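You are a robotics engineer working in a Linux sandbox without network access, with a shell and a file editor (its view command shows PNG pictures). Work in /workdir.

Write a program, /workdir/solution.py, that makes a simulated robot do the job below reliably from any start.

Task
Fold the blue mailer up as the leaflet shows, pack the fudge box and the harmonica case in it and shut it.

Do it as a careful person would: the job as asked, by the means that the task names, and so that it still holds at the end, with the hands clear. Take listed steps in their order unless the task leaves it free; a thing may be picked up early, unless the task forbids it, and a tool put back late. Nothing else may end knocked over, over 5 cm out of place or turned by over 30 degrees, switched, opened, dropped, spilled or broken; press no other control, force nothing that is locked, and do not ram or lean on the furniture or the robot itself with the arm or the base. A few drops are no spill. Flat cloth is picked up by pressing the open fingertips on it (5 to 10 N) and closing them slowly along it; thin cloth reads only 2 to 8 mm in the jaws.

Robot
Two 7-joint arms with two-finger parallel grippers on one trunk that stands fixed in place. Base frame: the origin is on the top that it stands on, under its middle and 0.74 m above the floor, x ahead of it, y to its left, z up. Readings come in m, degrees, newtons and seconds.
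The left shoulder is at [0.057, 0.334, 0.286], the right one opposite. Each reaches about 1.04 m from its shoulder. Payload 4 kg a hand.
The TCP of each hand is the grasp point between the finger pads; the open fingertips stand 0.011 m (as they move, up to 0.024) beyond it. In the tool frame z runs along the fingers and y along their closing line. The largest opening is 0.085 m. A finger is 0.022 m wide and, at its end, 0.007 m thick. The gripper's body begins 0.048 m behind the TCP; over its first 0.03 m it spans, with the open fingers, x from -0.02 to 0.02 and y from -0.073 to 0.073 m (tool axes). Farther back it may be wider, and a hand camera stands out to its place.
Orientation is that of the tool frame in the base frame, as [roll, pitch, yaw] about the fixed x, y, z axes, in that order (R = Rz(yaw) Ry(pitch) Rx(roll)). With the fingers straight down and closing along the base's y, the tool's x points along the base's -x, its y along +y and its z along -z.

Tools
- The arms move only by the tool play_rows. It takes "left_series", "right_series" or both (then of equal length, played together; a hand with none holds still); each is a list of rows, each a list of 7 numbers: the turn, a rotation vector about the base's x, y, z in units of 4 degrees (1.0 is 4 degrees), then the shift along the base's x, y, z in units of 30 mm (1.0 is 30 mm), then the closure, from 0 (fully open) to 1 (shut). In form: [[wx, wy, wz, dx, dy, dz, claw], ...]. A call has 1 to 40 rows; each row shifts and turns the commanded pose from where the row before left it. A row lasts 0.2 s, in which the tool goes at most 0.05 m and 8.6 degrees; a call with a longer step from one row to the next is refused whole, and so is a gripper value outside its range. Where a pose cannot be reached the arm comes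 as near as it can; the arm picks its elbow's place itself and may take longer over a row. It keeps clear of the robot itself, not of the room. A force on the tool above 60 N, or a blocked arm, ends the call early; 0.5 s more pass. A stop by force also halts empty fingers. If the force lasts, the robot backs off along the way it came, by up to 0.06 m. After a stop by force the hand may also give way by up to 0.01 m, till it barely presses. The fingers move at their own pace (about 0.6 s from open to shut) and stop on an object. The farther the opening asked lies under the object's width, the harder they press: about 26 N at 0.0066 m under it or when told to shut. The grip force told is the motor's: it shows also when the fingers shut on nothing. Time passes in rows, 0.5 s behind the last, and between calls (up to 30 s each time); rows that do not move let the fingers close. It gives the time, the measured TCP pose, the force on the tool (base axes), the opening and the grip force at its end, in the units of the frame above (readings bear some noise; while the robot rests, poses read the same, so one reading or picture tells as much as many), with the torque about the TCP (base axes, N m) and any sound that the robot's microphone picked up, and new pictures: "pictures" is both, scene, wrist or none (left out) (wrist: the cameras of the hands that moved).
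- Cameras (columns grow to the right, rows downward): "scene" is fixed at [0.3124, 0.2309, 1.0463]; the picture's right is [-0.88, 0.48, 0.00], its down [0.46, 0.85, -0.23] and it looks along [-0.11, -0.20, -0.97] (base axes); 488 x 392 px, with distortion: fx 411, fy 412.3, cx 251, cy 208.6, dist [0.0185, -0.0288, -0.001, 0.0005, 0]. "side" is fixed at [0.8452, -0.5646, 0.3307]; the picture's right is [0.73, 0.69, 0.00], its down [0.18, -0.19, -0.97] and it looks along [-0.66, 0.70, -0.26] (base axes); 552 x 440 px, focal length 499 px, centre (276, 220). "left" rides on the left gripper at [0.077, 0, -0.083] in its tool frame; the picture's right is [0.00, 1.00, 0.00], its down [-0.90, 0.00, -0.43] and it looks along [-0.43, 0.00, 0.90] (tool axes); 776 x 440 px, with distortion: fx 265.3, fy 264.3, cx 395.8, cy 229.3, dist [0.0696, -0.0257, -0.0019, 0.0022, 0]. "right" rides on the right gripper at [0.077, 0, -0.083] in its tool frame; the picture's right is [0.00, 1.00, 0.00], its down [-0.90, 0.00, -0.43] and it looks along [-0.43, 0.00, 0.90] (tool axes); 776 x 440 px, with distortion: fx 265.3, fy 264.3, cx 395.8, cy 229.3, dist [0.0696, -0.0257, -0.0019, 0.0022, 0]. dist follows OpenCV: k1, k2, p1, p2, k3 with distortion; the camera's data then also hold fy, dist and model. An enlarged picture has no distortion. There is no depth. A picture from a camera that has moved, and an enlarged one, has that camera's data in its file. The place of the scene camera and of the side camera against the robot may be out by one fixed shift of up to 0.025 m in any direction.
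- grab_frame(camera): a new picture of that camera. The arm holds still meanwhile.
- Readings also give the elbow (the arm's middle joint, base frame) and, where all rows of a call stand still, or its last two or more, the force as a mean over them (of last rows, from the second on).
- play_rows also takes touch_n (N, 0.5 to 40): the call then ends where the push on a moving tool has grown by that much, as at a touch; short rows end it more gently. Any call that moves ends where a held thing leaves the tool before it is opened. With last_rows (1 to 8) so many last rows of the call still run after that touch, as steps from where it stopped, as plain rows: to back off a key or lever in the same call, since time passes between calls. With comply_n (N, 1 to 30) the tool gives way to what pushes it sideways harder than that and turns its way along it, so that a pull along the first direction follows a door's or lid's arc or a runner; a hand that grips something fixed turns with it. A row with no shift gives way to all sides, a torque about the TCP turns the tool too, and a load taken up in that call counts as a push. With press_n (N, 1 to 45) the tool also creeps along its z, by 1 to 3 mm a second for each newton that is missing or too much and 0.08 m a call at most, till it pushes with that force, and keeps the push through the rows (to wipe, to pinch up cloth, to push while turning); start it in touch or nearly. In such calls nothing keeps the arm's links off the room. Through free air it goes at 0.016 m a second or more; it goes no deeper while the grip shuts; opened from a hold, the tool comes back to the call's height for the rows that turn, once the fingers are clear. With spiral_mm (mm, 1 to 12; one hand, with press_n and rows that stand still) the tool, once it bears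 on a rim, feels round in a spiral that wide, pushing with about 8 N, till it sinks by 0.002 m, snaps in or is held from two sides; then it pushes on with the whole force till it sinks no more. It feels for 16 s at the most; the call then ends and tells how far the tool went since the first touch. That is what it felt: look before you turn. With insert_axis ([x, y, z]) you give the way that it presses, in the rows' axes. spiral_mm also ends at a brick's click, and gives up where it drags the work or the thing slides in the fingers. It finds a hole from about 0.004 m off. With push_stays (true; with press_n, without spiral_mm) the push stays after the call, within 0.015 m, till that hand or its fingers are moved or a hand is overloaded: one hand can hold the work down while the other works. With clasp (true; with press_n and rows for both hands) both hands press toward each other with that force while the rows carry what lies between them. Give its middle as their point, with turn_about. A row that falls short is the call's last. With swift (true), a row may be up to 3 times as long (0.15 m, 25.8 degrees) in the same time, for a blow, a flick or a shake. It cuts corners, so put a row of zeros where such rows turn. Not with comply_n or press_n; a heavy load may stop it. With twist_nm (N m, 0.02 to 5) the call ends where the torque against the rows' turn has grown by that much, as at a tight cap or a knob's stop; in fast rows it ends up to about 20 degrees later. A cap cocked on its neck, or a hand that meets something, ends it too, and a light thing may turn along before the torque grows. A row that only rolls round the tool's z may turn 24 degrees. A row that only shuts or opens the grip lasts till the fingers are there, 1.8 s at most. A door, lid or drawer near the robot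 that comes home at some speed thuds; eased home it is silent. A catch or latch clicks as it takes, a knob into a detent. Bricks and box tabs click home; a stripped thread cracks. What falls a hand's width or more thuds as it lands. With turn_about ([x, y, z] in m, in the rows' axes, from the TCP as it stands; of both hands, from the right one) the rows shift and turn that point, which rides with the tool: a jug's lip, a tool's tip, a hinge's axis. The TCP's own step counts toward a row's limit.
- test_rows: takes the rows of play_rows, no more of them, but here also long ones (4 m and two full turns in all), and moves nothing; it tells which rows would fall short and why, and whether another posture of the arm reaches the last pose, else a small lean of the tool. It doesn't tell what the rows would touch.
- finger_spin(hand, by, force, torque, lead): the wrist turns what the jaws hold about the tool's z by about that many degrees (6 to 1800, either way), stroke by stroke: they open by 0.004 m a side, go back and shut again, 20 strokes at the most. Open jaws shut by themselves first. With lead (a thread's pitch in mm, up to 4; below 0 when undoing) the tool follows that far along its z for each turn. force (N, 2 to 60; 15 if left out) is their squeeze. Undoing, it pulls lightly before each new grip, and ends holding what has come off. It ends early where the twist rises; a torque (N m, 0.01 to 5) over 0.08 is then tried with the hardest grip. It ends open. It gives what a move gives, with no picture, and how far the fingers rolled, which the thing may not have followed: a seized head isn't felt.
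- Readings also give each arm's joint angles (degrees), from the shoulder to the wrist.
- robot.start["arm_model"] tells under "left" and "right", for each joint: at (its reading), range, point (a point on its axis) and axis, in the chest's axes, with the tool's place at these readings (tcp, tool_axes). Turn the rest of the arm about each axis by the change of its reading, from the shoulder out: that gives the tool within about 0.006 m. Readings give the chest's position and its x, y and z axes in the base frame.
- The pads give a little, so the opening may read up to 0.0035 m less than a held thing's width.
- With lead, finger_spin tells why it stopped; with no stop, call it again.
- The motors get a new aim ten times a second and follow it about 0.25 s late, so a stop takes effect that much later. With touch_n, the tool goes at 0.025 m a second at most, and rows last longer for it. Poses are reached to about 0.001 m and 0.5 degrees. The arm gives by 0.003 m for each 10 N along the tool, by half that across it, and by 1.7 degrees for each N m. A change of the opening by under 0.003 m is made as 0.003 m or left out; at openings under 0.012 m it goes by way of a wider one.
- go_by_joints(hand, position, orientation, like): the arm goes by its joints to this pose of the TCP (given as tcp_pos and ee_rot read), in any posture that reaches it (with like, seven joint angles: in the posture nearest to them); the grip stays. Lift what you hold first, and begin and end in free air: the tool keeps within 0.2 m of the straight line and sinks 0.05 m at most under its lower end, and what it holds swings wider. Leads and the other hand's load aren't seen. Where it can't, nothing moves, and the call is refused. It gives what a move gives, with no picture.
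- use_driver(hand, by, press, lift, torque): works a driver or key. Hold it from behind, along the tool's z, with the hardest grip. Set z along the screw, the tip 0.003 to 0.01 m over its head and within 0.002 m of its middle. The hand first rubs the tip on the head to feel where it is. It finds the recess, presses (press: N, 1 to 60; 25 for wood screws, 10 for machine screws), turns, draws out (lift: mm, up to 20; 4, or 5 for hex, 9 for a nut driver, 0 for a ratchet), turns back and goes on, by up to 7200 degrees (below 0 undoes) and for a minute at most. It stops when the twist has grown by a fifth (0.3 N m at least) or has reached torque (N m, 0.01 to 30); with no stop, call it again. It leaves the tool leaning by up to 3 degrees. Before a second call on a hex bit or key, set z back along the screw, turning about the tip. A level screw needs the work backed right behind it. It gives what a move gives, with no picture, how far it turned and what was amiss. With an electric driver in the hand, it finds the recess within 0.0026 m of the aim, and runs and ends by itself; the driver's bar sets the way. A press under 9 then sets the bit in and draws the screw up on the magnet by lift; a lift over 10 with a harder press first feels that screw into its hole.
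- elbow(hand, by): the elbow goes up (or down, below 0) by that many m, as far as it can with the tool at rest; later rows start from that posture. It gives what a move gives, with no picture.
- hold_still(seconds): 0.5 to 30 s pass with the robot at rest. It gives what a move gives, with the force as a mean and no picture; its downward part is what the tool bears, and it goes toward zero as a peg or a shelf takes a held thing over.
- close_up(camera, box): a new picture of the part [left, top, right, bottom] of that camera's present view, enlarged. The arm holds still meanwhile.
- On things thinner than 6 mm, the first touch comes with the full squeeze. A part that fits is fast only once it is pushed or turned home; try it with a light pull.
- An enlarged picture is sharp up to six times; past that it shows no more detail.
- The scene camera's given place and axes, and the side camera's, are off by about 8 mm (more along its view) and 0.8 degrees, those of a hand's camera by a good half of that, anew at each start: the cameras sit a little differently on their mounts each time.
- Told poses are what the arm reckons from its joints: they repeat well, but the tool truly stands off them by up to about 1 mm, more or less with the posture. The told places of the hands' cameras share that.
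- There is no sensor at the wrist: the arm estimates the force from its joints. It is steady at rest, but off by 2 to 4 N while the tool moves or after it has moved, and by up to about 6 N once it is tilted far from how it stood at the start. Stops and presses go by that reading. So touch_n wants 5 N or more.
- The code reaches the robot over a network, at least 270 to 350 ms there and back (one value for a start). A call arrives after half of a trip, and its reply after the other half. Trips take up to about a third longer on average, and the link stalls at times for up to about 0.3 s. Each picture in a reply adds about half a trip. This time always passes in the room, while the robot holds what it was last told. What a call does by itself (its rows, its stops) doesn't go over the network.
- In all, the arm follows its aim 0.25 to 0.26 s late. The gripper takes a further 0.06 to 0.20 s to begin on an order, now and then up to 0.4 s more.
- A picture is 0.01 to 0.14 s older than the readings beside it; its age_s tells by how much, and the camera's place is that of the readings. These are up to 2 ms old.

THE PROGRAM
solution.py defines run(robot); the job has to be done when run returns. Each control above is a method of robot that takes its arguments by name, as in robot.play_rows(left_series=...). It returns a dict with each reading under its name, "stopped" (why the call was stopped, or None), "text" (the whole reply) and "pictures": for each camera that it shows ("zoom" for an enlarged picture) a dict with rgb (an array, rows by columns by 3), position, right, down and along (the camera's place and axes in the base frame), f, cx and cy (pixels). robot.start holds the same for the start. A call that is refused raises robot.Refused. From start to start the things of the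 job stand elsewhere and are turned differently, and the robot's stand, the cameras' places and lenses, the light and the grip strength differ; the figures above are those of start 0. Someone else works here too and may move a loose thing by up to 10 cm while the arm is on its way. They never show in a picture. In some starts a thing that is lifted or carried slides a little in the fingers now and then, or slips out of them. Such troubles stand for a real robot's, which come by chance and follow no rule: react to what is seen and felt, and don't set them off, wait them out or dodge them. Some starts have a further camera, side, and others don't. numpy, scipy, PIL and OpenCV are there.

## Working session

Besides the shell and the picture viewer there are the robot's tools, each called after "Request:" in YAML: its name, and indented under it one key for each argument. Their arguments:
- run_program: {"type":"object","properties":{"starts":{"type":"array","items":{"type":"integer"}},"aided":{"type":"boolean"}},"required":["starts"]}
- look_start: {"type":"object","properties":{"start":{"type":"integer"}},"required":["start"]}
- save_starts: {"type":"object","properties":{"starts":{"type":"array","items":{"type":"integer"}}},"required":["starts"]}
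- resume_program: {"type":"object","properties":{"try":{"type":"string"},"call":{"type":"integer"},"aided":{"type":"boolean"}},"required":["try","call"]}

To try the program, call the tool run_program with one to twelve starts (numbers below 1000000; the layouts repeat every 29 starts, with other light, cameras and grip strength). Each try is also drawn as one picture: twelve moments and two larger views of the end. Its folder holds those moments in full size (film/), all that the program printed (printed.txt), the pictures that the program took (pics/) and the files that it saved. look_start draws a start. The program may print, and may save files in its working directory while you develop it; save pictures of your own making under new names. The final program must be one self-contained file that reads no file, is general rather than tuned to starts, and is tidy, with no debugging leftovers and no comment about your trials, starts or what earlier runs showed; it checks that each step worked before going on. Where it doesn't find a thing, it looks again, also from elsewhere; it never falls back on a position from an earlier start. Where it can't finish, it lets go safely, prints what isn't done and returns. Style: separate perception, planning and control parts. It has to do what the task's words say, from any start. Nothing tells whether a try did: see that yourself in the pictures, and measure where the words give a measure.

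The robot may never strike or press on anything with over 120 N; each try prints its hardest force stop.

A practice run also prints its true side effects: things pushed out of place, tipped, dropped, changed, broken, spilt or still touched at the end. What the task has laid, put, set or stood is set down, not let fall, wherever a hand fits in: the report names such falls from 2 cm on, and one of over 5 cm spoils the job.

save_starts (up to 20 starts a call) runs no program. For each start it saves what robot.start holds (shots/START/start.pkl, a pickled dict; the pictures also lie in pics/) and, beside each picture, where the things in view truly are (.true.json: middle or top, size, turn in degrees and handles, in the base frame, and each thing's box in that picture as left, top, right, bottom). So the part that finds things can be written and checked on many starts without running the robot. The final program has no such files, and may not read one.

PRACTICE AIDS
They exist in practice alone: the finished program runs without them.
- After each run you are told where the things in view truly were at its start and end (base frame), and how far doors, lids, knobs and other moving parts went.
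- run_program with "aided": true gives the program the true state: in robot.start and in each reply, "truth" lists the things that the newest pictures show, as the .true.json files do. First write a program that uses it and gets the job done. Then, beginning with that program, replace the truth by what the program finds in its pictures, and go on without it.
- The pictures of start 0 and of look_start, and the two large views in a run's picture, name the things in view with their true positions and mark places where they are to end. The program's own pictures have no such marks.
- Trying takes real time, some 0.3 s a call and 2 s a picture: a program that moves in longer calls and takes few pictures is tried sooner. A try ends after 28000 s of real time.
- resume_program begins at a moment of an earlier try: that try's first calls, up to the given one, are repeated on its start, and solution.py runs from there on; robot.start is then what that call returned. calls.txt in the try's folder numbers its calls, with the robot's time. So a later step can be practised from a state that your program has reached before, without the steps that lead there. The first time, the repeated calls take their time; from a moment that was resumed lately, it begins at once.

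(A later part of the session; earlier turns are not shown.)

Request:
run_program:
  starts: [29,33,38,44,50,53]
  aided: true

```text
start 29: the program ran to its end; ended at 688 s after 204 calls; force stops 0; side effects: none; picture: runs/052_start29/film.png
truly, at the start (base frame, m): blue mailer middle [0.236, 0.01, 0.002], turned 57.0 degrees; fudge box middle [0.219, -0.31, 0.011], turned -24.0 degrees; blue mailer inside top [0.232, 0.012, 0.003], turned 57.0 degrees; harmonica case middle [0.257, 0.391, 0.011], turned -53.0 degrees; blue mailer right inner wall middle [0.341, 0.171, 0.002], turned to 0.0 degrees (shut 90.0, open 0.0); blue mailer right wall top middle [0.322, 0.141, 0.002], turned to 0.0 degrees (shut 90.0, open 0.0); blue mailer front wall middle [0.308, -0.037, 0.002], turned to 0.0 degrees (shut 90.0, open 0.0); blue mailer right outer wall middle [0.302, 0.111, 0.002], turned to -0.0 degrees (shut 90.0, open 0.0); blue mailer left front ear middle [0.248, -0.128, 0.002], turned to -0.0 degrees (shut 90.0, open 0.0); blue mailer right front ear middle [0.366, 0.054, 0.002], turned to -0.0 degrees (shut 90.0, open 0.0); blue mailer right back ear middle [0.224, 0.147, 0.002], turned to 0.0 degrees (shut 90.0, open 0.0); blue mailer left outer wall middle [0.17, -0.092, 0.002], turned to -0.0 degrees (shut 90.0, open 0.0); blue mailer right lid wing middle [0.147, 0.188, 0.002], turned to 0.0 degrees (shut 90.0, open 0.0); blue mailer left wall top middle [0.15, -0.122, 0.002], turned to 0.0 degrees (shut 90.0, open 0.0); blue mailer left inner wall middle [0.131, -0.151, 0.002], turned to 0.0 degrees (shut 90.0, open 0.0)
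truly, at the end (base frame, m): blue mailer middle [0.264, 0.004, 0.002], turned 89.0 degrees; fudge box middle [0.268, 0.006, 0.014], turned 89.0 degrees; blue mailer inside top [0.26, 0.005, 0.003], turned 89.0 degrees; harmonica case middle [0.265, 0.005, 0.035], turned -91.0 degrees; blue mailer left wall top middle [0.263, -0.081, 0.067], turned to 85.3 degrees (shut 90.0, open 0.0); blue mailer right wall top middle [0.265, 0.09, 0.066], turned to 91.9 degrees (shut 90.0, open 0.0); blue mailer left front ear middle [0.293, -0.081, 0.033], turned to 89.5 degrees (shut 90.0, open 0.0); blue mailer right front ear middle [0.295, 0.089, 0.033], turned to 89.5 degrees (shut 90.0, open 0.0); blue mailer left outer wall middle [0.263, -0.084, 0.034], turned to 89.6 degrees (shut 90.0, open 0.0); blue mailer right outer wall middle [0.265, 0.093, 0.034], turned to 89.6 degrees (shut 90.0, open 0.0); blue mailer left lid wing middle [0.261, -0.068, 0.041], turned to 99.8 degrees (shut 90.0, open 0.0); blue mailer left inner wall middle [0.263, -0.077, 0.035], turned to 94.0 degrees (shut 90.0, open 0.0); blue mailer right lid wing middle [0.263, 0.077, 0.041], turned to 99.9 degrees (shut 90.0, open 0.0); blue mailer right inner wall middle [0.265, 0.086, 0.034], turned to 87.5 degrees (shut 90.0, open 0.0); blue mailer left back ear middle [0.233, -0.08, 0.032], turned to 89.5 degrees (shut 90.0, open 0.0); blue mailer right back ear middle [0.235, 0.09, 0.032], turned to 89.5 degrees (shut 90.0, open 0.0)
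truly, parts that move: blue mailer right inner wall turns from 90 (shut) to 0 (open) degrees: 0 at the start, 0 to 133.7 on the way, 87.5 at the end; blue mailer right wall top turns from 90 (shut) to 0 (open) degrees: 0 at the start, 0 to 94.8 on the way, 91.9 at the end; blue mailer front wall turns from 90 (shut) to 0 (open) degrees: 0 at the start, -5.9 to 142.8 on the way, 89.2 at the end; blue mailer right outer wall turns from 90 (shut) to 0 (open) degrees: -0 at the start, -0.1 to 90.5 on the way, 89.6 at the end; blue mailer left front ear turns from 90 (shut) to 0 (open) degrees: -0 at the start, -16.2 to 119 on the way, 89.5 at the end; blue mailer right front ear turns from 90 (shut) to 0 (open) degrees: -0 at the start, -16.2 to 125.1 on the way, 89.5 at the end; blue mailer right back ear turns from 90 (shut) to 0 (open) degrees: 0 at the start, -21.3 to 133.9 on the way, 89.5 at the end; blue mailer left outer wall turns from 90 (shut) to 0 (open) degrees: -0 at the start, -0.1 to 90.4 on the way, 89.6 at the end

start 33: the program ran to its end; ended at 730 s after 218 calls; force stops 0; side effects: none; picture: runs/052_start33/film.png
truly, at the start (base frame, m): blue mailer middle [0.162, 0.117, 0.002], turned 116.0 degrees; fudge box middle [0.123, -0.216, 0.011], turned -155.0 degrees; blue mailer inside top [0.158, 0.115, 0.003], turned 116.0 degrees; harmonica case middle [0.204, 0.455, 0.011], turned -137.0 degrees; blue mailer left front ear middle [0.286, 0.055, 0.002], turned to -0.0 degrees (shut 90.0, open 0.0); blue mailer front wall middle [0.24, 0.154, 0.002], turned to 0.0 degrees (shut 90.0, open 0.0); blue mailer left wall top middle [0.229, -0.025, 0.002], turned to 0.0 degrees (shut 90.0, open 0.0); blue mailer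 left outer wall middle [0.214, 0.007, 0.002], turned to -0.0 degrees (shut 90.0, open 0.0); blue mailer left inner wall middle [0.245, -0.057, 0.002], turned to 0.0 degrees (shut 90.0, open 0.0); blue mailer right front ear middle [0.192, 0.251, 0.002], turned to -0.0 degrees (shut 90.0, open 0.0); blue mailer left back ear middle [0.132, -0.018, 0.002], turned to 0.0 degrees (shut 90.0, open 0.0)
truly, at the end (base frame, m): blue mailer middle [0.258, 0.005, 0.002], turned 88.0 degrees; fudge box middle [0.26, 0.007, 0.014], turned -89.0 degrees; blue mailer inside top [0.254, 0.005, 0.003], turned 88.0 degrees; harmonica case middle [0.257, 0.004, 0.035], turned 89.0 degrees; blue mailer left wall top middle [0.256, -0.08, 0.066], turned to 91.3 degrees (shut 90.0, open 0.0); blue mailer right wall top middle [0.26, 0.09, 0.067], turned to 88.3 degrees (shut 90.0, open 0.0); blue mailer left front ear middle [0.286, -0.081, 0.033], turned to 89.5 degrees (shut 90.0, open 0.0); blue mailer right front ear middle [0.291, 0.089, 0.033], turned to 89.5 degrees (shut 90.0, open 0.0); blue mailer left outer wall middle [0.255, -0.083, 0.034], turned to 89.6 degrees (shut 90.0, open 0.0); blue mailer right outer wall middle [0.26, 0.094, 0.034], turned to 89.6 degrees (shut 90.0, open 0.0); blue mailer left lid wing middle [0.255, -0.068, 0.041], turned to 99.8 degrees (shut 90.0, open 0.0); blue mailer right lid wing middle [0.259, 0.078, 0.041], turned to 99.8 degrees (shut 90.0, open 0.0); blue mailer left inner wall middle [0.256, -0.076, 0.034], turned to 88.1 degrees (shut 90.0, open 0.0); blue mailer right inner wall middle [0.26, 0.087, 0.035], turned to 91.1 degrees (shut 90.0, open 0.0); blue mailer left back ear middle [0.226, -0.079, 0.032], turned to 89.5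 degrees (shut 90.0, open 0.0); blue mailer right back ear middle [0.231, 0.091, 0.032], turned to 89.5 degrees (shut 90.0, open 0.0)
truly, parts that move: blue mailer left front ear turns from 90 (shut) to 0 (open) degrees: -0 at the start, -18.4 to 122.6 on the way, 89.5 at the end; blue mailer front wall turns from 90 (shut) to 0 (open) degrees: 0 at the start, -6.2 to 143.7 on the way, 89.2 at the end; blue mailer left wall top turns from 90 (shut) to 0 (open) degrees: 0 at the start, -0.5 to 94.4 on the way, 91.3 at the end; blue mailer left outer wall turns from 90 (shut) to 0 (open) degrees: -0 at the start, -0 to 90.4 on the way, 89.6 at the end; blue mailer left inner wall turns from 90 (shut) to 0 (open) degrees: 0 at the start, 0 to 136.4 on the way, 88.1 at the end; blue mailer right front ear turns from 90 (shut) to 0 (open) degrees: -0 at the start, -18.4 to 120.3 on the way, 89.5 at the end; blue mailer left back ear turns from 90 (shut) to 0 (open) degrees: 0 at the start, -17.8 to 132.1 on the way, 89.5 at the end; blue mailer left lid wing turns from 90 (shut) to 0 (open) degrees: 0 at the start, -0.1 to 172 on the way, 99.8 at the end

start 38: the program ran to its end; ended at 530 s after 148 calls; force stops 0; side effects: none; picture: runs/052_start38/film.png
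truly, at the start (base frame, m): blue mailer middle [0.223, 0.097, 0.002], turned 97.0 degrees; fudge box middle [0.072, -0.207, 0.011], turned -32.0 degrees; blue mailer inside top [0.219, 0.097, 0.003], turned 97.0 degrees; harmonica case middle [0.255, 0.404, 0.011], turned 96.0 degrees; blue mailer left front ear middle [0.321, -0.001, 0.002], turned to -0.0 degrees (shut 90.0, open 0.0); blue mailer left outer wall middle [0.237, -0.023, 0.002], turned to -0.0 degrees (shut 90.0, open 0.0); blue mailer front wall middle [0.309, 0.107, 0.002], turned to 0.0 degrees (shut 90.0, open 0.0); blue mailer left wall top middle [0.242, -0.059, 0.002], turned to 0.0 degrees (shut 90.0, open 0.0); blue mailer left inner wall middle [0.246, -0.094, 0.002], turned to 0.0 degrees (shut 90.0, open 0.0); blue mailer left back ear middle [0.151, -0.021, 0.002], turned to 0.0 degrees (shut 90.0, open 0.0); blue mailer right front ear middle [0.295, 0.215, 0.002], turned to -0.0 degrees (shut 90.0, open 0.0); blue mailer back wall middle [0.137, 0.087, 0.002], turned to -0.0 degrees (shut 90.0, open 0.0); blue mailer right outer wall middle [0.209, 0.217, 0.002], turned to -0.0 degrees (shut 90.0, open 0.0); blue mailer left lid wing middle [0.065, -0.023, 0.002], turned to 0.0 degrees (shut 90.0, open 0.0); blue mailer right wall top middle [0.205, 0.253, 0.002], turned to 0.0 degrees (shut 90.0, open 0.0); blue mailer right back ear middle [0.126, 0.195, 0.002], turned to 0.0 degrees (shut 90.0, open 0.0)
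truly, at the end (base frame, m): blue mailer middle [0.277, 0.011, 0.002], turned 90.0 degrees; fudge box middle [0.267, -0.321, 0.011], turned 4.0 degrees; blue mailer inside top [0.273, 0.011, 0.003], turned 90.0 degrees; harmonica case middle [0.255, 0.404, 0.011], turned 96.0 degrees; blue mailer tuck flap middle [0.222, 0.011, 0.2], turned to 0.9 degrees (shut 90.0, open 0.0); blue mailer right lid wing middle [0.223, 0.112, 0.119], turned to -0.1 degrees (shut 90.0, open 0.0); blue mailer left lid wing middle [0.222, -0.09, 0.119], turned to 0.3 degrees (shut 90.0, open 0.0); blue mailer lid middle [0.222, 0.011, 0.119], turned to -0.4 degrees (shut 90.0, open 0.0); blue mailer right wall top middle [0.277, 0.096, 0.066], turned to 92.2 degrees (shut 90.0, open 0.0); blue mailer left wall top middle [0.276, -0.074, 0.066], turned to 93.4 degrees (shut 90.0, open 0.0); blue mailer right outer wall middle [0.277, 0.1, 0.034], turned to 89.6 degrees (shut 90.0, open 0.0); blue mailer right inner wall middle [0.277, 0.092, 0.034], turned to 87.2 degrees (shut 90.0, open 0.0); blue mailer right back ear middle [0.247, 0.096, 0.033], turned to 89.5 degrees (shut 90.0, open 0.0); blue mailer right front ear middle [0.307, 0.096, 0.033], turned to 89.5 degrees (shut 90.0, open 0.0); blue mailer left outer wall middle [0.276, -0.077, 0.034], turned to 89.6 degrees (shut 90.0, open 0.0); blue mailer left inner wall middle [0.276, -0.07, 0.034], turned to 86.0 degrees (shut 90.0, open 0.0)
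truly, parts that move: blue mailer left front ear turns from 90 (shut) to 0 (open) degrees: -0 at the start, -17.1 to 121.2 on the way, 89.5 at the end; blue mailer left outer wall turns from 90 (shut) to 0 (open) degrees: -0 at the start, -0.1 to 90.5 on the way, 89.6 at the end; blue mailer front wall turns from 90 (shut) to 0 (open) degrees: 0 at the start, -6.2 to 143.2 on the way, 89.4 at the end; blue mailer left wall top turns from 90 (shut) to 0 (open) degrees: 0 at the start, -0.5 to 94.5 on the way, 93.4 at the end; blue mailer left inner wall turns from 90 (shut) to 0 (open) degrees: 0 at the start, 0 to 128.2 on the way, 86 at the end; blue mailer left back ear turns from 90 (shut) to 0 (open) degrees: 0 at the start, -18.9 to 135 on the way, 89.5 at the end; blue mailer right front ear turns from 90 (shut) to 0 (open) degrees: -0 at the start, -17.1 to 123.9 on the way, 89.5 at the end; blue mailer back wall turns from 90 (shut) to 0 (open) degrees: -0 at the start, -0.1 to 144.9 on the way, 90 at the end

start 44: the program ran to its end; ended at 654 s after 190 calls; force stops 0; side effects: none; picture: runs/052_start44/film.png
truly, at the start (base frame, m): blue mailer middle [0.167, -0.112, 0.002], turned 81.0 degrees; fudge box middle [0.181, -0.385, 0.011], turned -15.0 degrees; blue mailer inside top [0.163, -0.111, 0.003], turned 81.0 degrees; harmonica case middle [0.008, 0.172, 0.011], turned 94.0 degrees; blue mailer right front ear middle [0.268, -0.017, 0.002], turned to -0.0 degrees (shut 90.0, open 0.0); peg middle [0.226, -0.69, 0.008], turned 178.0 degrees; blue mailer front wall middle [0.252, -0.125, 0.002], turned to 0.0 degrees (shut 90.0, open 0.0); blue mailer left front ear middle [0.234, -0.232, 0.002], turned to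 -0.0 degrees (shut 90.0, open 0.0); blue mailer left inner wall middle [0.137, -0.301, 0.002], turned to 0.0 degrees (shut 90.0, open 0.0)
truly, at the end (base frame, m): blue mailer middle [0.271, 0.007, 0.002], turned 89.0 degrees; fudge box middle [0.217, -0.19, 0.011], turned -4.0 degrees; blue mailer inside top [0.267, 0.007, 0.003], turned 89.0 degrees; harmonica case middle [0.266, 0.321, 0.011], turned 176.0 degrees; blue mailer tuck flap middle [0.203, 0.008, 0.188], turned to 58.5 degrees (shut 90.0, open 0.0); blue mailer right lid wing middle [0.224, 0.081, 0.124], turned to 100.0 degrees (shut 90.0, open 0.0); blue mailer left lid wing middle [0.221, -0.065, 0.124], turned to 100.1 degrees (shut 90.0, open 0.0); blue mailer lid middle [0.2, 0.008, 0.116], turned to -17.2 degrees (shut 90.0, open 0.0); blue mailer right wall top middle [0.272, 0.092, 0.066], turned to 91.9 degrees (shut 90.0, open 0.0); blue mailer left wall top middle [0.269, -0.078, 0.067], turned to 90.4 degrees (shut 90.0, open 0.0); blue mailer right outer wall middle [0.272, 0.096, 0.034], turned to 89.6 degrees (shut 90.0, open 0.0); blue mailer right inner wall middle [0.272, 0.089, 0.034], turned to 87.4 degrees (shut 90.0, open 0.0); blue mailer left outer wall middle [0.269, -0.081, 0.034], turned to 89.6 degrees (shut 90.0, open 0.0); blue mailer left inner wall middle [0.269, -0.074, 0.035], turned to 89.0 degrees (shut 90.0, open 0.0); blue mailer right back ear middle [0.242, 0.093, 0.033], turned to 89.5 degrees (shut 90.0, open 0.0); blue mailer right front ear middle [0.302, 0.092, 0.033], turned to 89.5 degrees (shut 90.0, open 0.0)
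truly, parts that move: blue mailer right front ear turns from 90 (shut) to 0 (open) degrees: -0 at the start, -16.6 to 121.8 on the way, 89.5 at the end; blue mailer front wall turns from 90 (shut) to 0 (open) degrees: 0 at the start, -7.1 to 143 on the way, 89.8 at the end; blue mailer left front ear turns from 90 (shut) to 0 (open) degrees: -0 at the start, -16.6 to 121.7 on the way, 89.5 at the end; blue mailer left inner wall turns from 90 (shut) to 0 (open) degrees: 0 at the start, 0 to 135.5 on the way, 89 at the end; blue mailer right inner wall turns from 90 (shut) to 0 (open) degrees: 0 at the start, 0 to 136.7 on the way, 87.4 at the end; blue mailer right wall top turns from 90 (shut) to 0 (open) degrees: 0 at the start, 0 to 94.8 on the way, 91.9 at the end; blue mailer right outer wall turns from 90 (shut) to 0 (open) degrees: -0 at the start, -0.1 to 90.5 on the way, 89.6 at the end; blue mailer right back ear turns from 90 (shut) to 0 (open) degrees: 0 at the start, -22.6 to 130.8 on the way, 89.5 at the end

start 50: the program ran to its end; ended at 202 s after 70 calls; force stops 0; side effects: none; picture: runs/052_start50/film.png
truly, at the start (base frame, m): blue mailer middle [0.109, 0.151, 0.002], turned 88.0 degrees; fudge box middle [0.102, -0.195, 0.011], turned 158.0 degrees; blue mailer inside top [0.105, 0.151, 0.003], turned 88.0 degrees; harmonica case middle [0.004, 0.445, 0.011], turned -157.0 degrees; blue mailer left front ear middle [0.191, 0.039, 0.002], turned to -0.0 degrees (shut 90.0, open 0.0); blue mailer front wall middle [0.195, 0.148, 0.002], turned to 0.0 degrees (shut 90.0, open 0.0); blue mailer right front ear middle [0.197, 0.257, 0.002], turned to -0.0 degrees (shut 90.0, open 0.0); blue mailer right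 inner wall middle [0.114, 0.343, 0.002], turned to 0.0 degrees (shut 90.0, open 0.0); blue mailer left outer wall middle [0.105, 0.03, 0.002], turned to -0.0 degrees (shut 90.0, open 0.0); blue mailer left wall top middle [0.104, -0.006, 0.002], turned to 0.0 degrees (shut 90.0, open 0.0); blue mailer right wall top middle [0.113, 0.307, 0.002], turned to 0.0 degrees (shut 90.0, open 0.0); blue mailer left inner wall middle [0.103, -0.041, 0.002], turned to 0.0 degrees (shut 90.0, open 0.0); blue mailer right outer wall middle [0.112, 0.272, 0.002], turned to -0.0 degrees (shut 90.0, open 0.0)
truly, at the end (base frame, m): blue mailer middle [0.211, 0.006, 0.002], turned 83.0 degrees; fudge box middle [0.179, -0.319, 0.011], turned -173.0 degrees; blue mailer inside top [0.207, 0.006, 0.003], turned 83.0 degrees; harmonica case middle [0.004, 0.445, 0.011], turned -157.0 degrees; blue mailer left front ear middle [0.281, -0.113, 0.002], turned to -0.0 degrees (shut 90.0, open 0.0); blue mailer right wall top middle [0.231, 0.161, 0.002], turned to 0.0 degrees (shut 90.0, open 0.0); blue mailer right outer wall middle [0.226, 0.126, 0.002], turned to -0.0 degrees (shut 90.0, open 0.0); blue mailer right front ear middle [0.309, 0.103, 0.002], turned to 0.0 degrees (shut 90.0, open 0.0); blue mailer right inner wall middle [0.235, 0.196, 0.002], turned to 0.0 degrees (shut 90.0, open 0.0); blue mailer left outer wall middle [0.195, -0.114, 0.002], turned to 0.0 degrees (shut 90.0, open 0.0); blue mailer left wall top middle [0.19, -0.15, 0.002], turned to 0.0 degrees (shut 90.0, open 0.0); blue mailer left inner wall middle [0.186, -0.185, 0.002], turned to 0.0 degrees (shut 90.0, open 0.0); blue mailer right back ear middle [0.14, 0.124, 0.002], turned to 0.0 degrees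 (shut 90.0, open 0.0); blue mailer front wall middle [0.296, -0.005, 0.002], turned to 0.0 degrees (shut 90.0, open 0.0); blue mailer left back ear middle [0.112, -0.091, 0.002], turned to 0.0 degrees (shut 90.0, open 0.0); blue mailer back wall middle [0.125, 0.017, 0.002], turned to 0.0 degrees (shut 90.0, open 0.0)
truly, parts that move: blue mailer left front ear turns from 90 (shut) to 0 (open) degrees: -0 at the start, -0 to -0 on the way, -0 at the end; blue mailer front wall turns from 90 (shut) to 0 (open) degrees: 0 at the start, 0 to 0 on the way, 0 at the end; blue mailer right front ear turns from 90 (shut) to 0 (open) degrees: -0 at the start, -0 to -0 on the way, 0 at the end; blue mailer right inner wall turns from 90 (shut) to 0 (open) degrees: 0 at the start, 0 to 0 on the way, 0 at the end; blue mailer left outer wall turns from 90 (shut) to 0 (open) degrees: -0 at the start, -0 to 0.1 on the way, 0 at the end; blue mailer left wall top turns from 90 (shut) to 0 (open) degrees: 0 at the start, 0 to 0 on the way, 0 at the end; blue mailer right wall top turns from 90 (shut) to 0 (open) degrees: 0 at the start, 0 to 0 on the way, 0 at the end; blue mailer left inner wall turns from 90 (shut) to 0 (open) degrees: 0 at the start, 0 to 0 on the way, 0 at the end

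start 53: the program ran to its end; ended at 489 s after 141 calls; force stops 0; side effects: none; picture: runs/052_start53/film.png
truly, at the start (base frame, m): blue mailer middle [0.218, -0.027, 0.002], turned 125.0 degrees; fudge box middle [0.258, -0.375, 0.011], turned -7.0 degrees; blue mailer inside top [0.215, -0.029, 0.003], turned 125.0 degrees; harmonica case middle [0.317, 0.238, 0.011], turned -92.0 degrees; blue mailer left inner wall middle [0.327, -0.185, 0.002], turned to 0.0 degrees (shut 90.0, open 0.0); blue mailer left front ear middle [0.35, -0.068, 0.002], turned to -0.0 degrees (shut 90.0, open 0.0); blue mailer front wall middle [0.289, 0.022, 0.002], turned to 0.0 degrees (shut 90.0, open 0.0); blue mailer left wall top middle [0.307, -0.156, 0.002], turned to 0.0 degrees (shut 90.0, open 0.0); blue mailer right front ear middle [0.227, 0.111, 0.002], turned to -0.0 degrees (shut 90.0, open 0.0); blue mailer left outer wall middle [0.287, -0.127, 0.002], turned to -0.0 degrees (shut 90.0, open 0.0); blue mailer left back ear middle [0.21, -0.165, 0.002], turned to 0.0 degrees (shut 90.0, open 0.0)
truly, at the end (base frame, m): blue mailer middle [0.27, 0.006, 0.002], turned 91.0 degrees; fudge box middle [0.258, -0.375, 0.011], turned -7.0 degrees; blue mailer inside top [0.266, 0.006, 0.003], turned 91.0 degrees; harmonica case middle [0.264, 0.32, 0.011], turned 176.0 degrees; blue mailer tuck flap middle [0.191, 0.005, 0.199], turned to 1.0 degrees (shut 90.0, open 0.0); blue mailer right lid wing middle [0.199, 0.106, 0.118], turned to -1.4 degrees (shut 90.0, open 0.0); blue mailer left lid wing middle [0.202, -0.096, 0.118], turned to 0.1 degrees (shut 90.0, open 0.0); blue mailer lid middle [0.201, 0.005, 0.118], turned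 to -0.3 degrees (shut 90.0, open 0.0); blue mailer right inner wall middle [0.268, 0.105, 0.066], turned to 76.5 degrees (shut 90.0, open 0.0); blue mailer right wall top middle [0.268, 0.136, 0.055], turned to 39.1 degrees (shut 90.0, open 0.0); blue mailer right front ear middle [0.302, 0.094, 0.035], turned to 83.7 degrees (shut 90.0, open 0.0); blue mailer right back ear middle [0.234, 0.091, 0.035], turned to 88.4 degrees (shut 90.0, open 0.0); blue mailer left back ear middle [0.237, -0.08, 0.035], turned to 88.1 degrees (shut 90.0, open 0.0); blue mailer left front ear middle [0.305, -0.081, 0.035], turned to 84.3 degrees (shut 90.0, open 0.0); blue mailer right outer wall middle [0.268, 0.115, 0.027], turned to 49.9 degrees (shut 90.0, open 0.0); blue mailer front wall middle [0.327, 0.007, 0.034], turned to 84.6 degrees (shut 90.0, open 0.0)
truly, parts that move: blue mailer left inner wall turns from 90 (shut) to 0 (open) degrees: 0 at the start, 0 to 0.4 on the way, 0.3 at the end; blue mailer left front ear turns from 90 (shut) to 0 (open) degrees: -0 at the start, -22.1 to 121.4 on the way, 84.3 at the end; blue mailer front wall turns from 90 (shut) to 0 (open) degrees: 0 at the start, -6.4 to 144.9 on the way, 84.6 at the end; blue mailer left wall top turns from 90 (shut) to 0 (open) degrees: 0 at the start, -0.4 to 0.4 on the way, 0.3 at the end; blue mailer right front ear turns from 90 (shut) to 0 (open) degrees: -0 at the start, -22.1 to 118.6 on the way, 83.7 at the end; blue mailer left outer wall turns from 90 (shut) to 0 (open) degrees: -0 at the start, -0 to 0.8 on the way, -0 at the end; blue mailer left back ear turns from 90 (shut) to 0 (open) degrees: 0 at the start, -20.4 to 133.9 on the way, 88.1 at the end; blue mailer right outer wall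 turns from 90 (shut) to 0 (open) degrees: -0 at the start, -0.1 to 90.4 on the way, 49.9 at the end
```

```bash
cd /workdir && ls && ls src dev && wc -l src/*.py && cat lg.sh build.sh
```

```text
__pycache__
build.sh
dev
exp.sh
join.py
last.sh
lg.sh
mk.sh
montage.py
old
pics
real.sh
rep
runs
see.sh
shots
solution.py
src
start0
v
dev:
col.py
devlib.py
e1.py
e10.py
e11.py
e2.py
e3.py
e4.py
e5.py
e6.py
e7.py
e8.py
e9.py
harness.py
lib0.py
plan.py
pt.py
s1.py
s2.py
s2_v1.py
t1.py
t2.py
vis0.py
vw.py
x.py
x1.py
x2.py

src:
a_head.py
b_perception.py
c_planning.py
d_control.py
e_job.py
  167 src/a_head.py
  266 src/b_perception.py
  492 src/c_planning.py
   80 src/d_control.py
  375 src/e_job.py
 1380 total
#!/bin/bash
# compact log
grep -v "view[0-9]* right" runs/$1/log.txt | uniq | awk '!(/^     fit/ && prev ~ /^     fit/) {if (prev != "") print prev} {prev=$0} END {print prev}' | cut -c1-${2:-230}
#!/bin/bash
# build.sh "P-dict" [RUNFOLDER STEP]: builds solution.py with the harness; prints the call to resume from
cd /workdir; cat src/[a-e]*.py > solution.py
echo "P = ${1:-dict()}" >> solution.py
if [ -n "$2" ]; then python3 - $2 $3 <<'G'
import sys
from numpy import *
import numpy as np
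S={}
for l in open(f'runs/{sys.argv[1]}/states.txt'): S.update(eval(l))
k=int(sys.argv[2]); open('solution.py','a').write(f"P['from'] = {k}\nSTATE = {S[k]!r}\n")
L=[l.split() for l in open(f'runs/{sys.argv[1]}/calls.txt')]
print('n',S[k]['n'],'t',S[k]['t'],[l for l in L if abs(float(l[1])-S[k]['t'])<1.5])
G
fi
cat dev/harness.py >> solution.py
python3 -m py_compile solution.py && date
```

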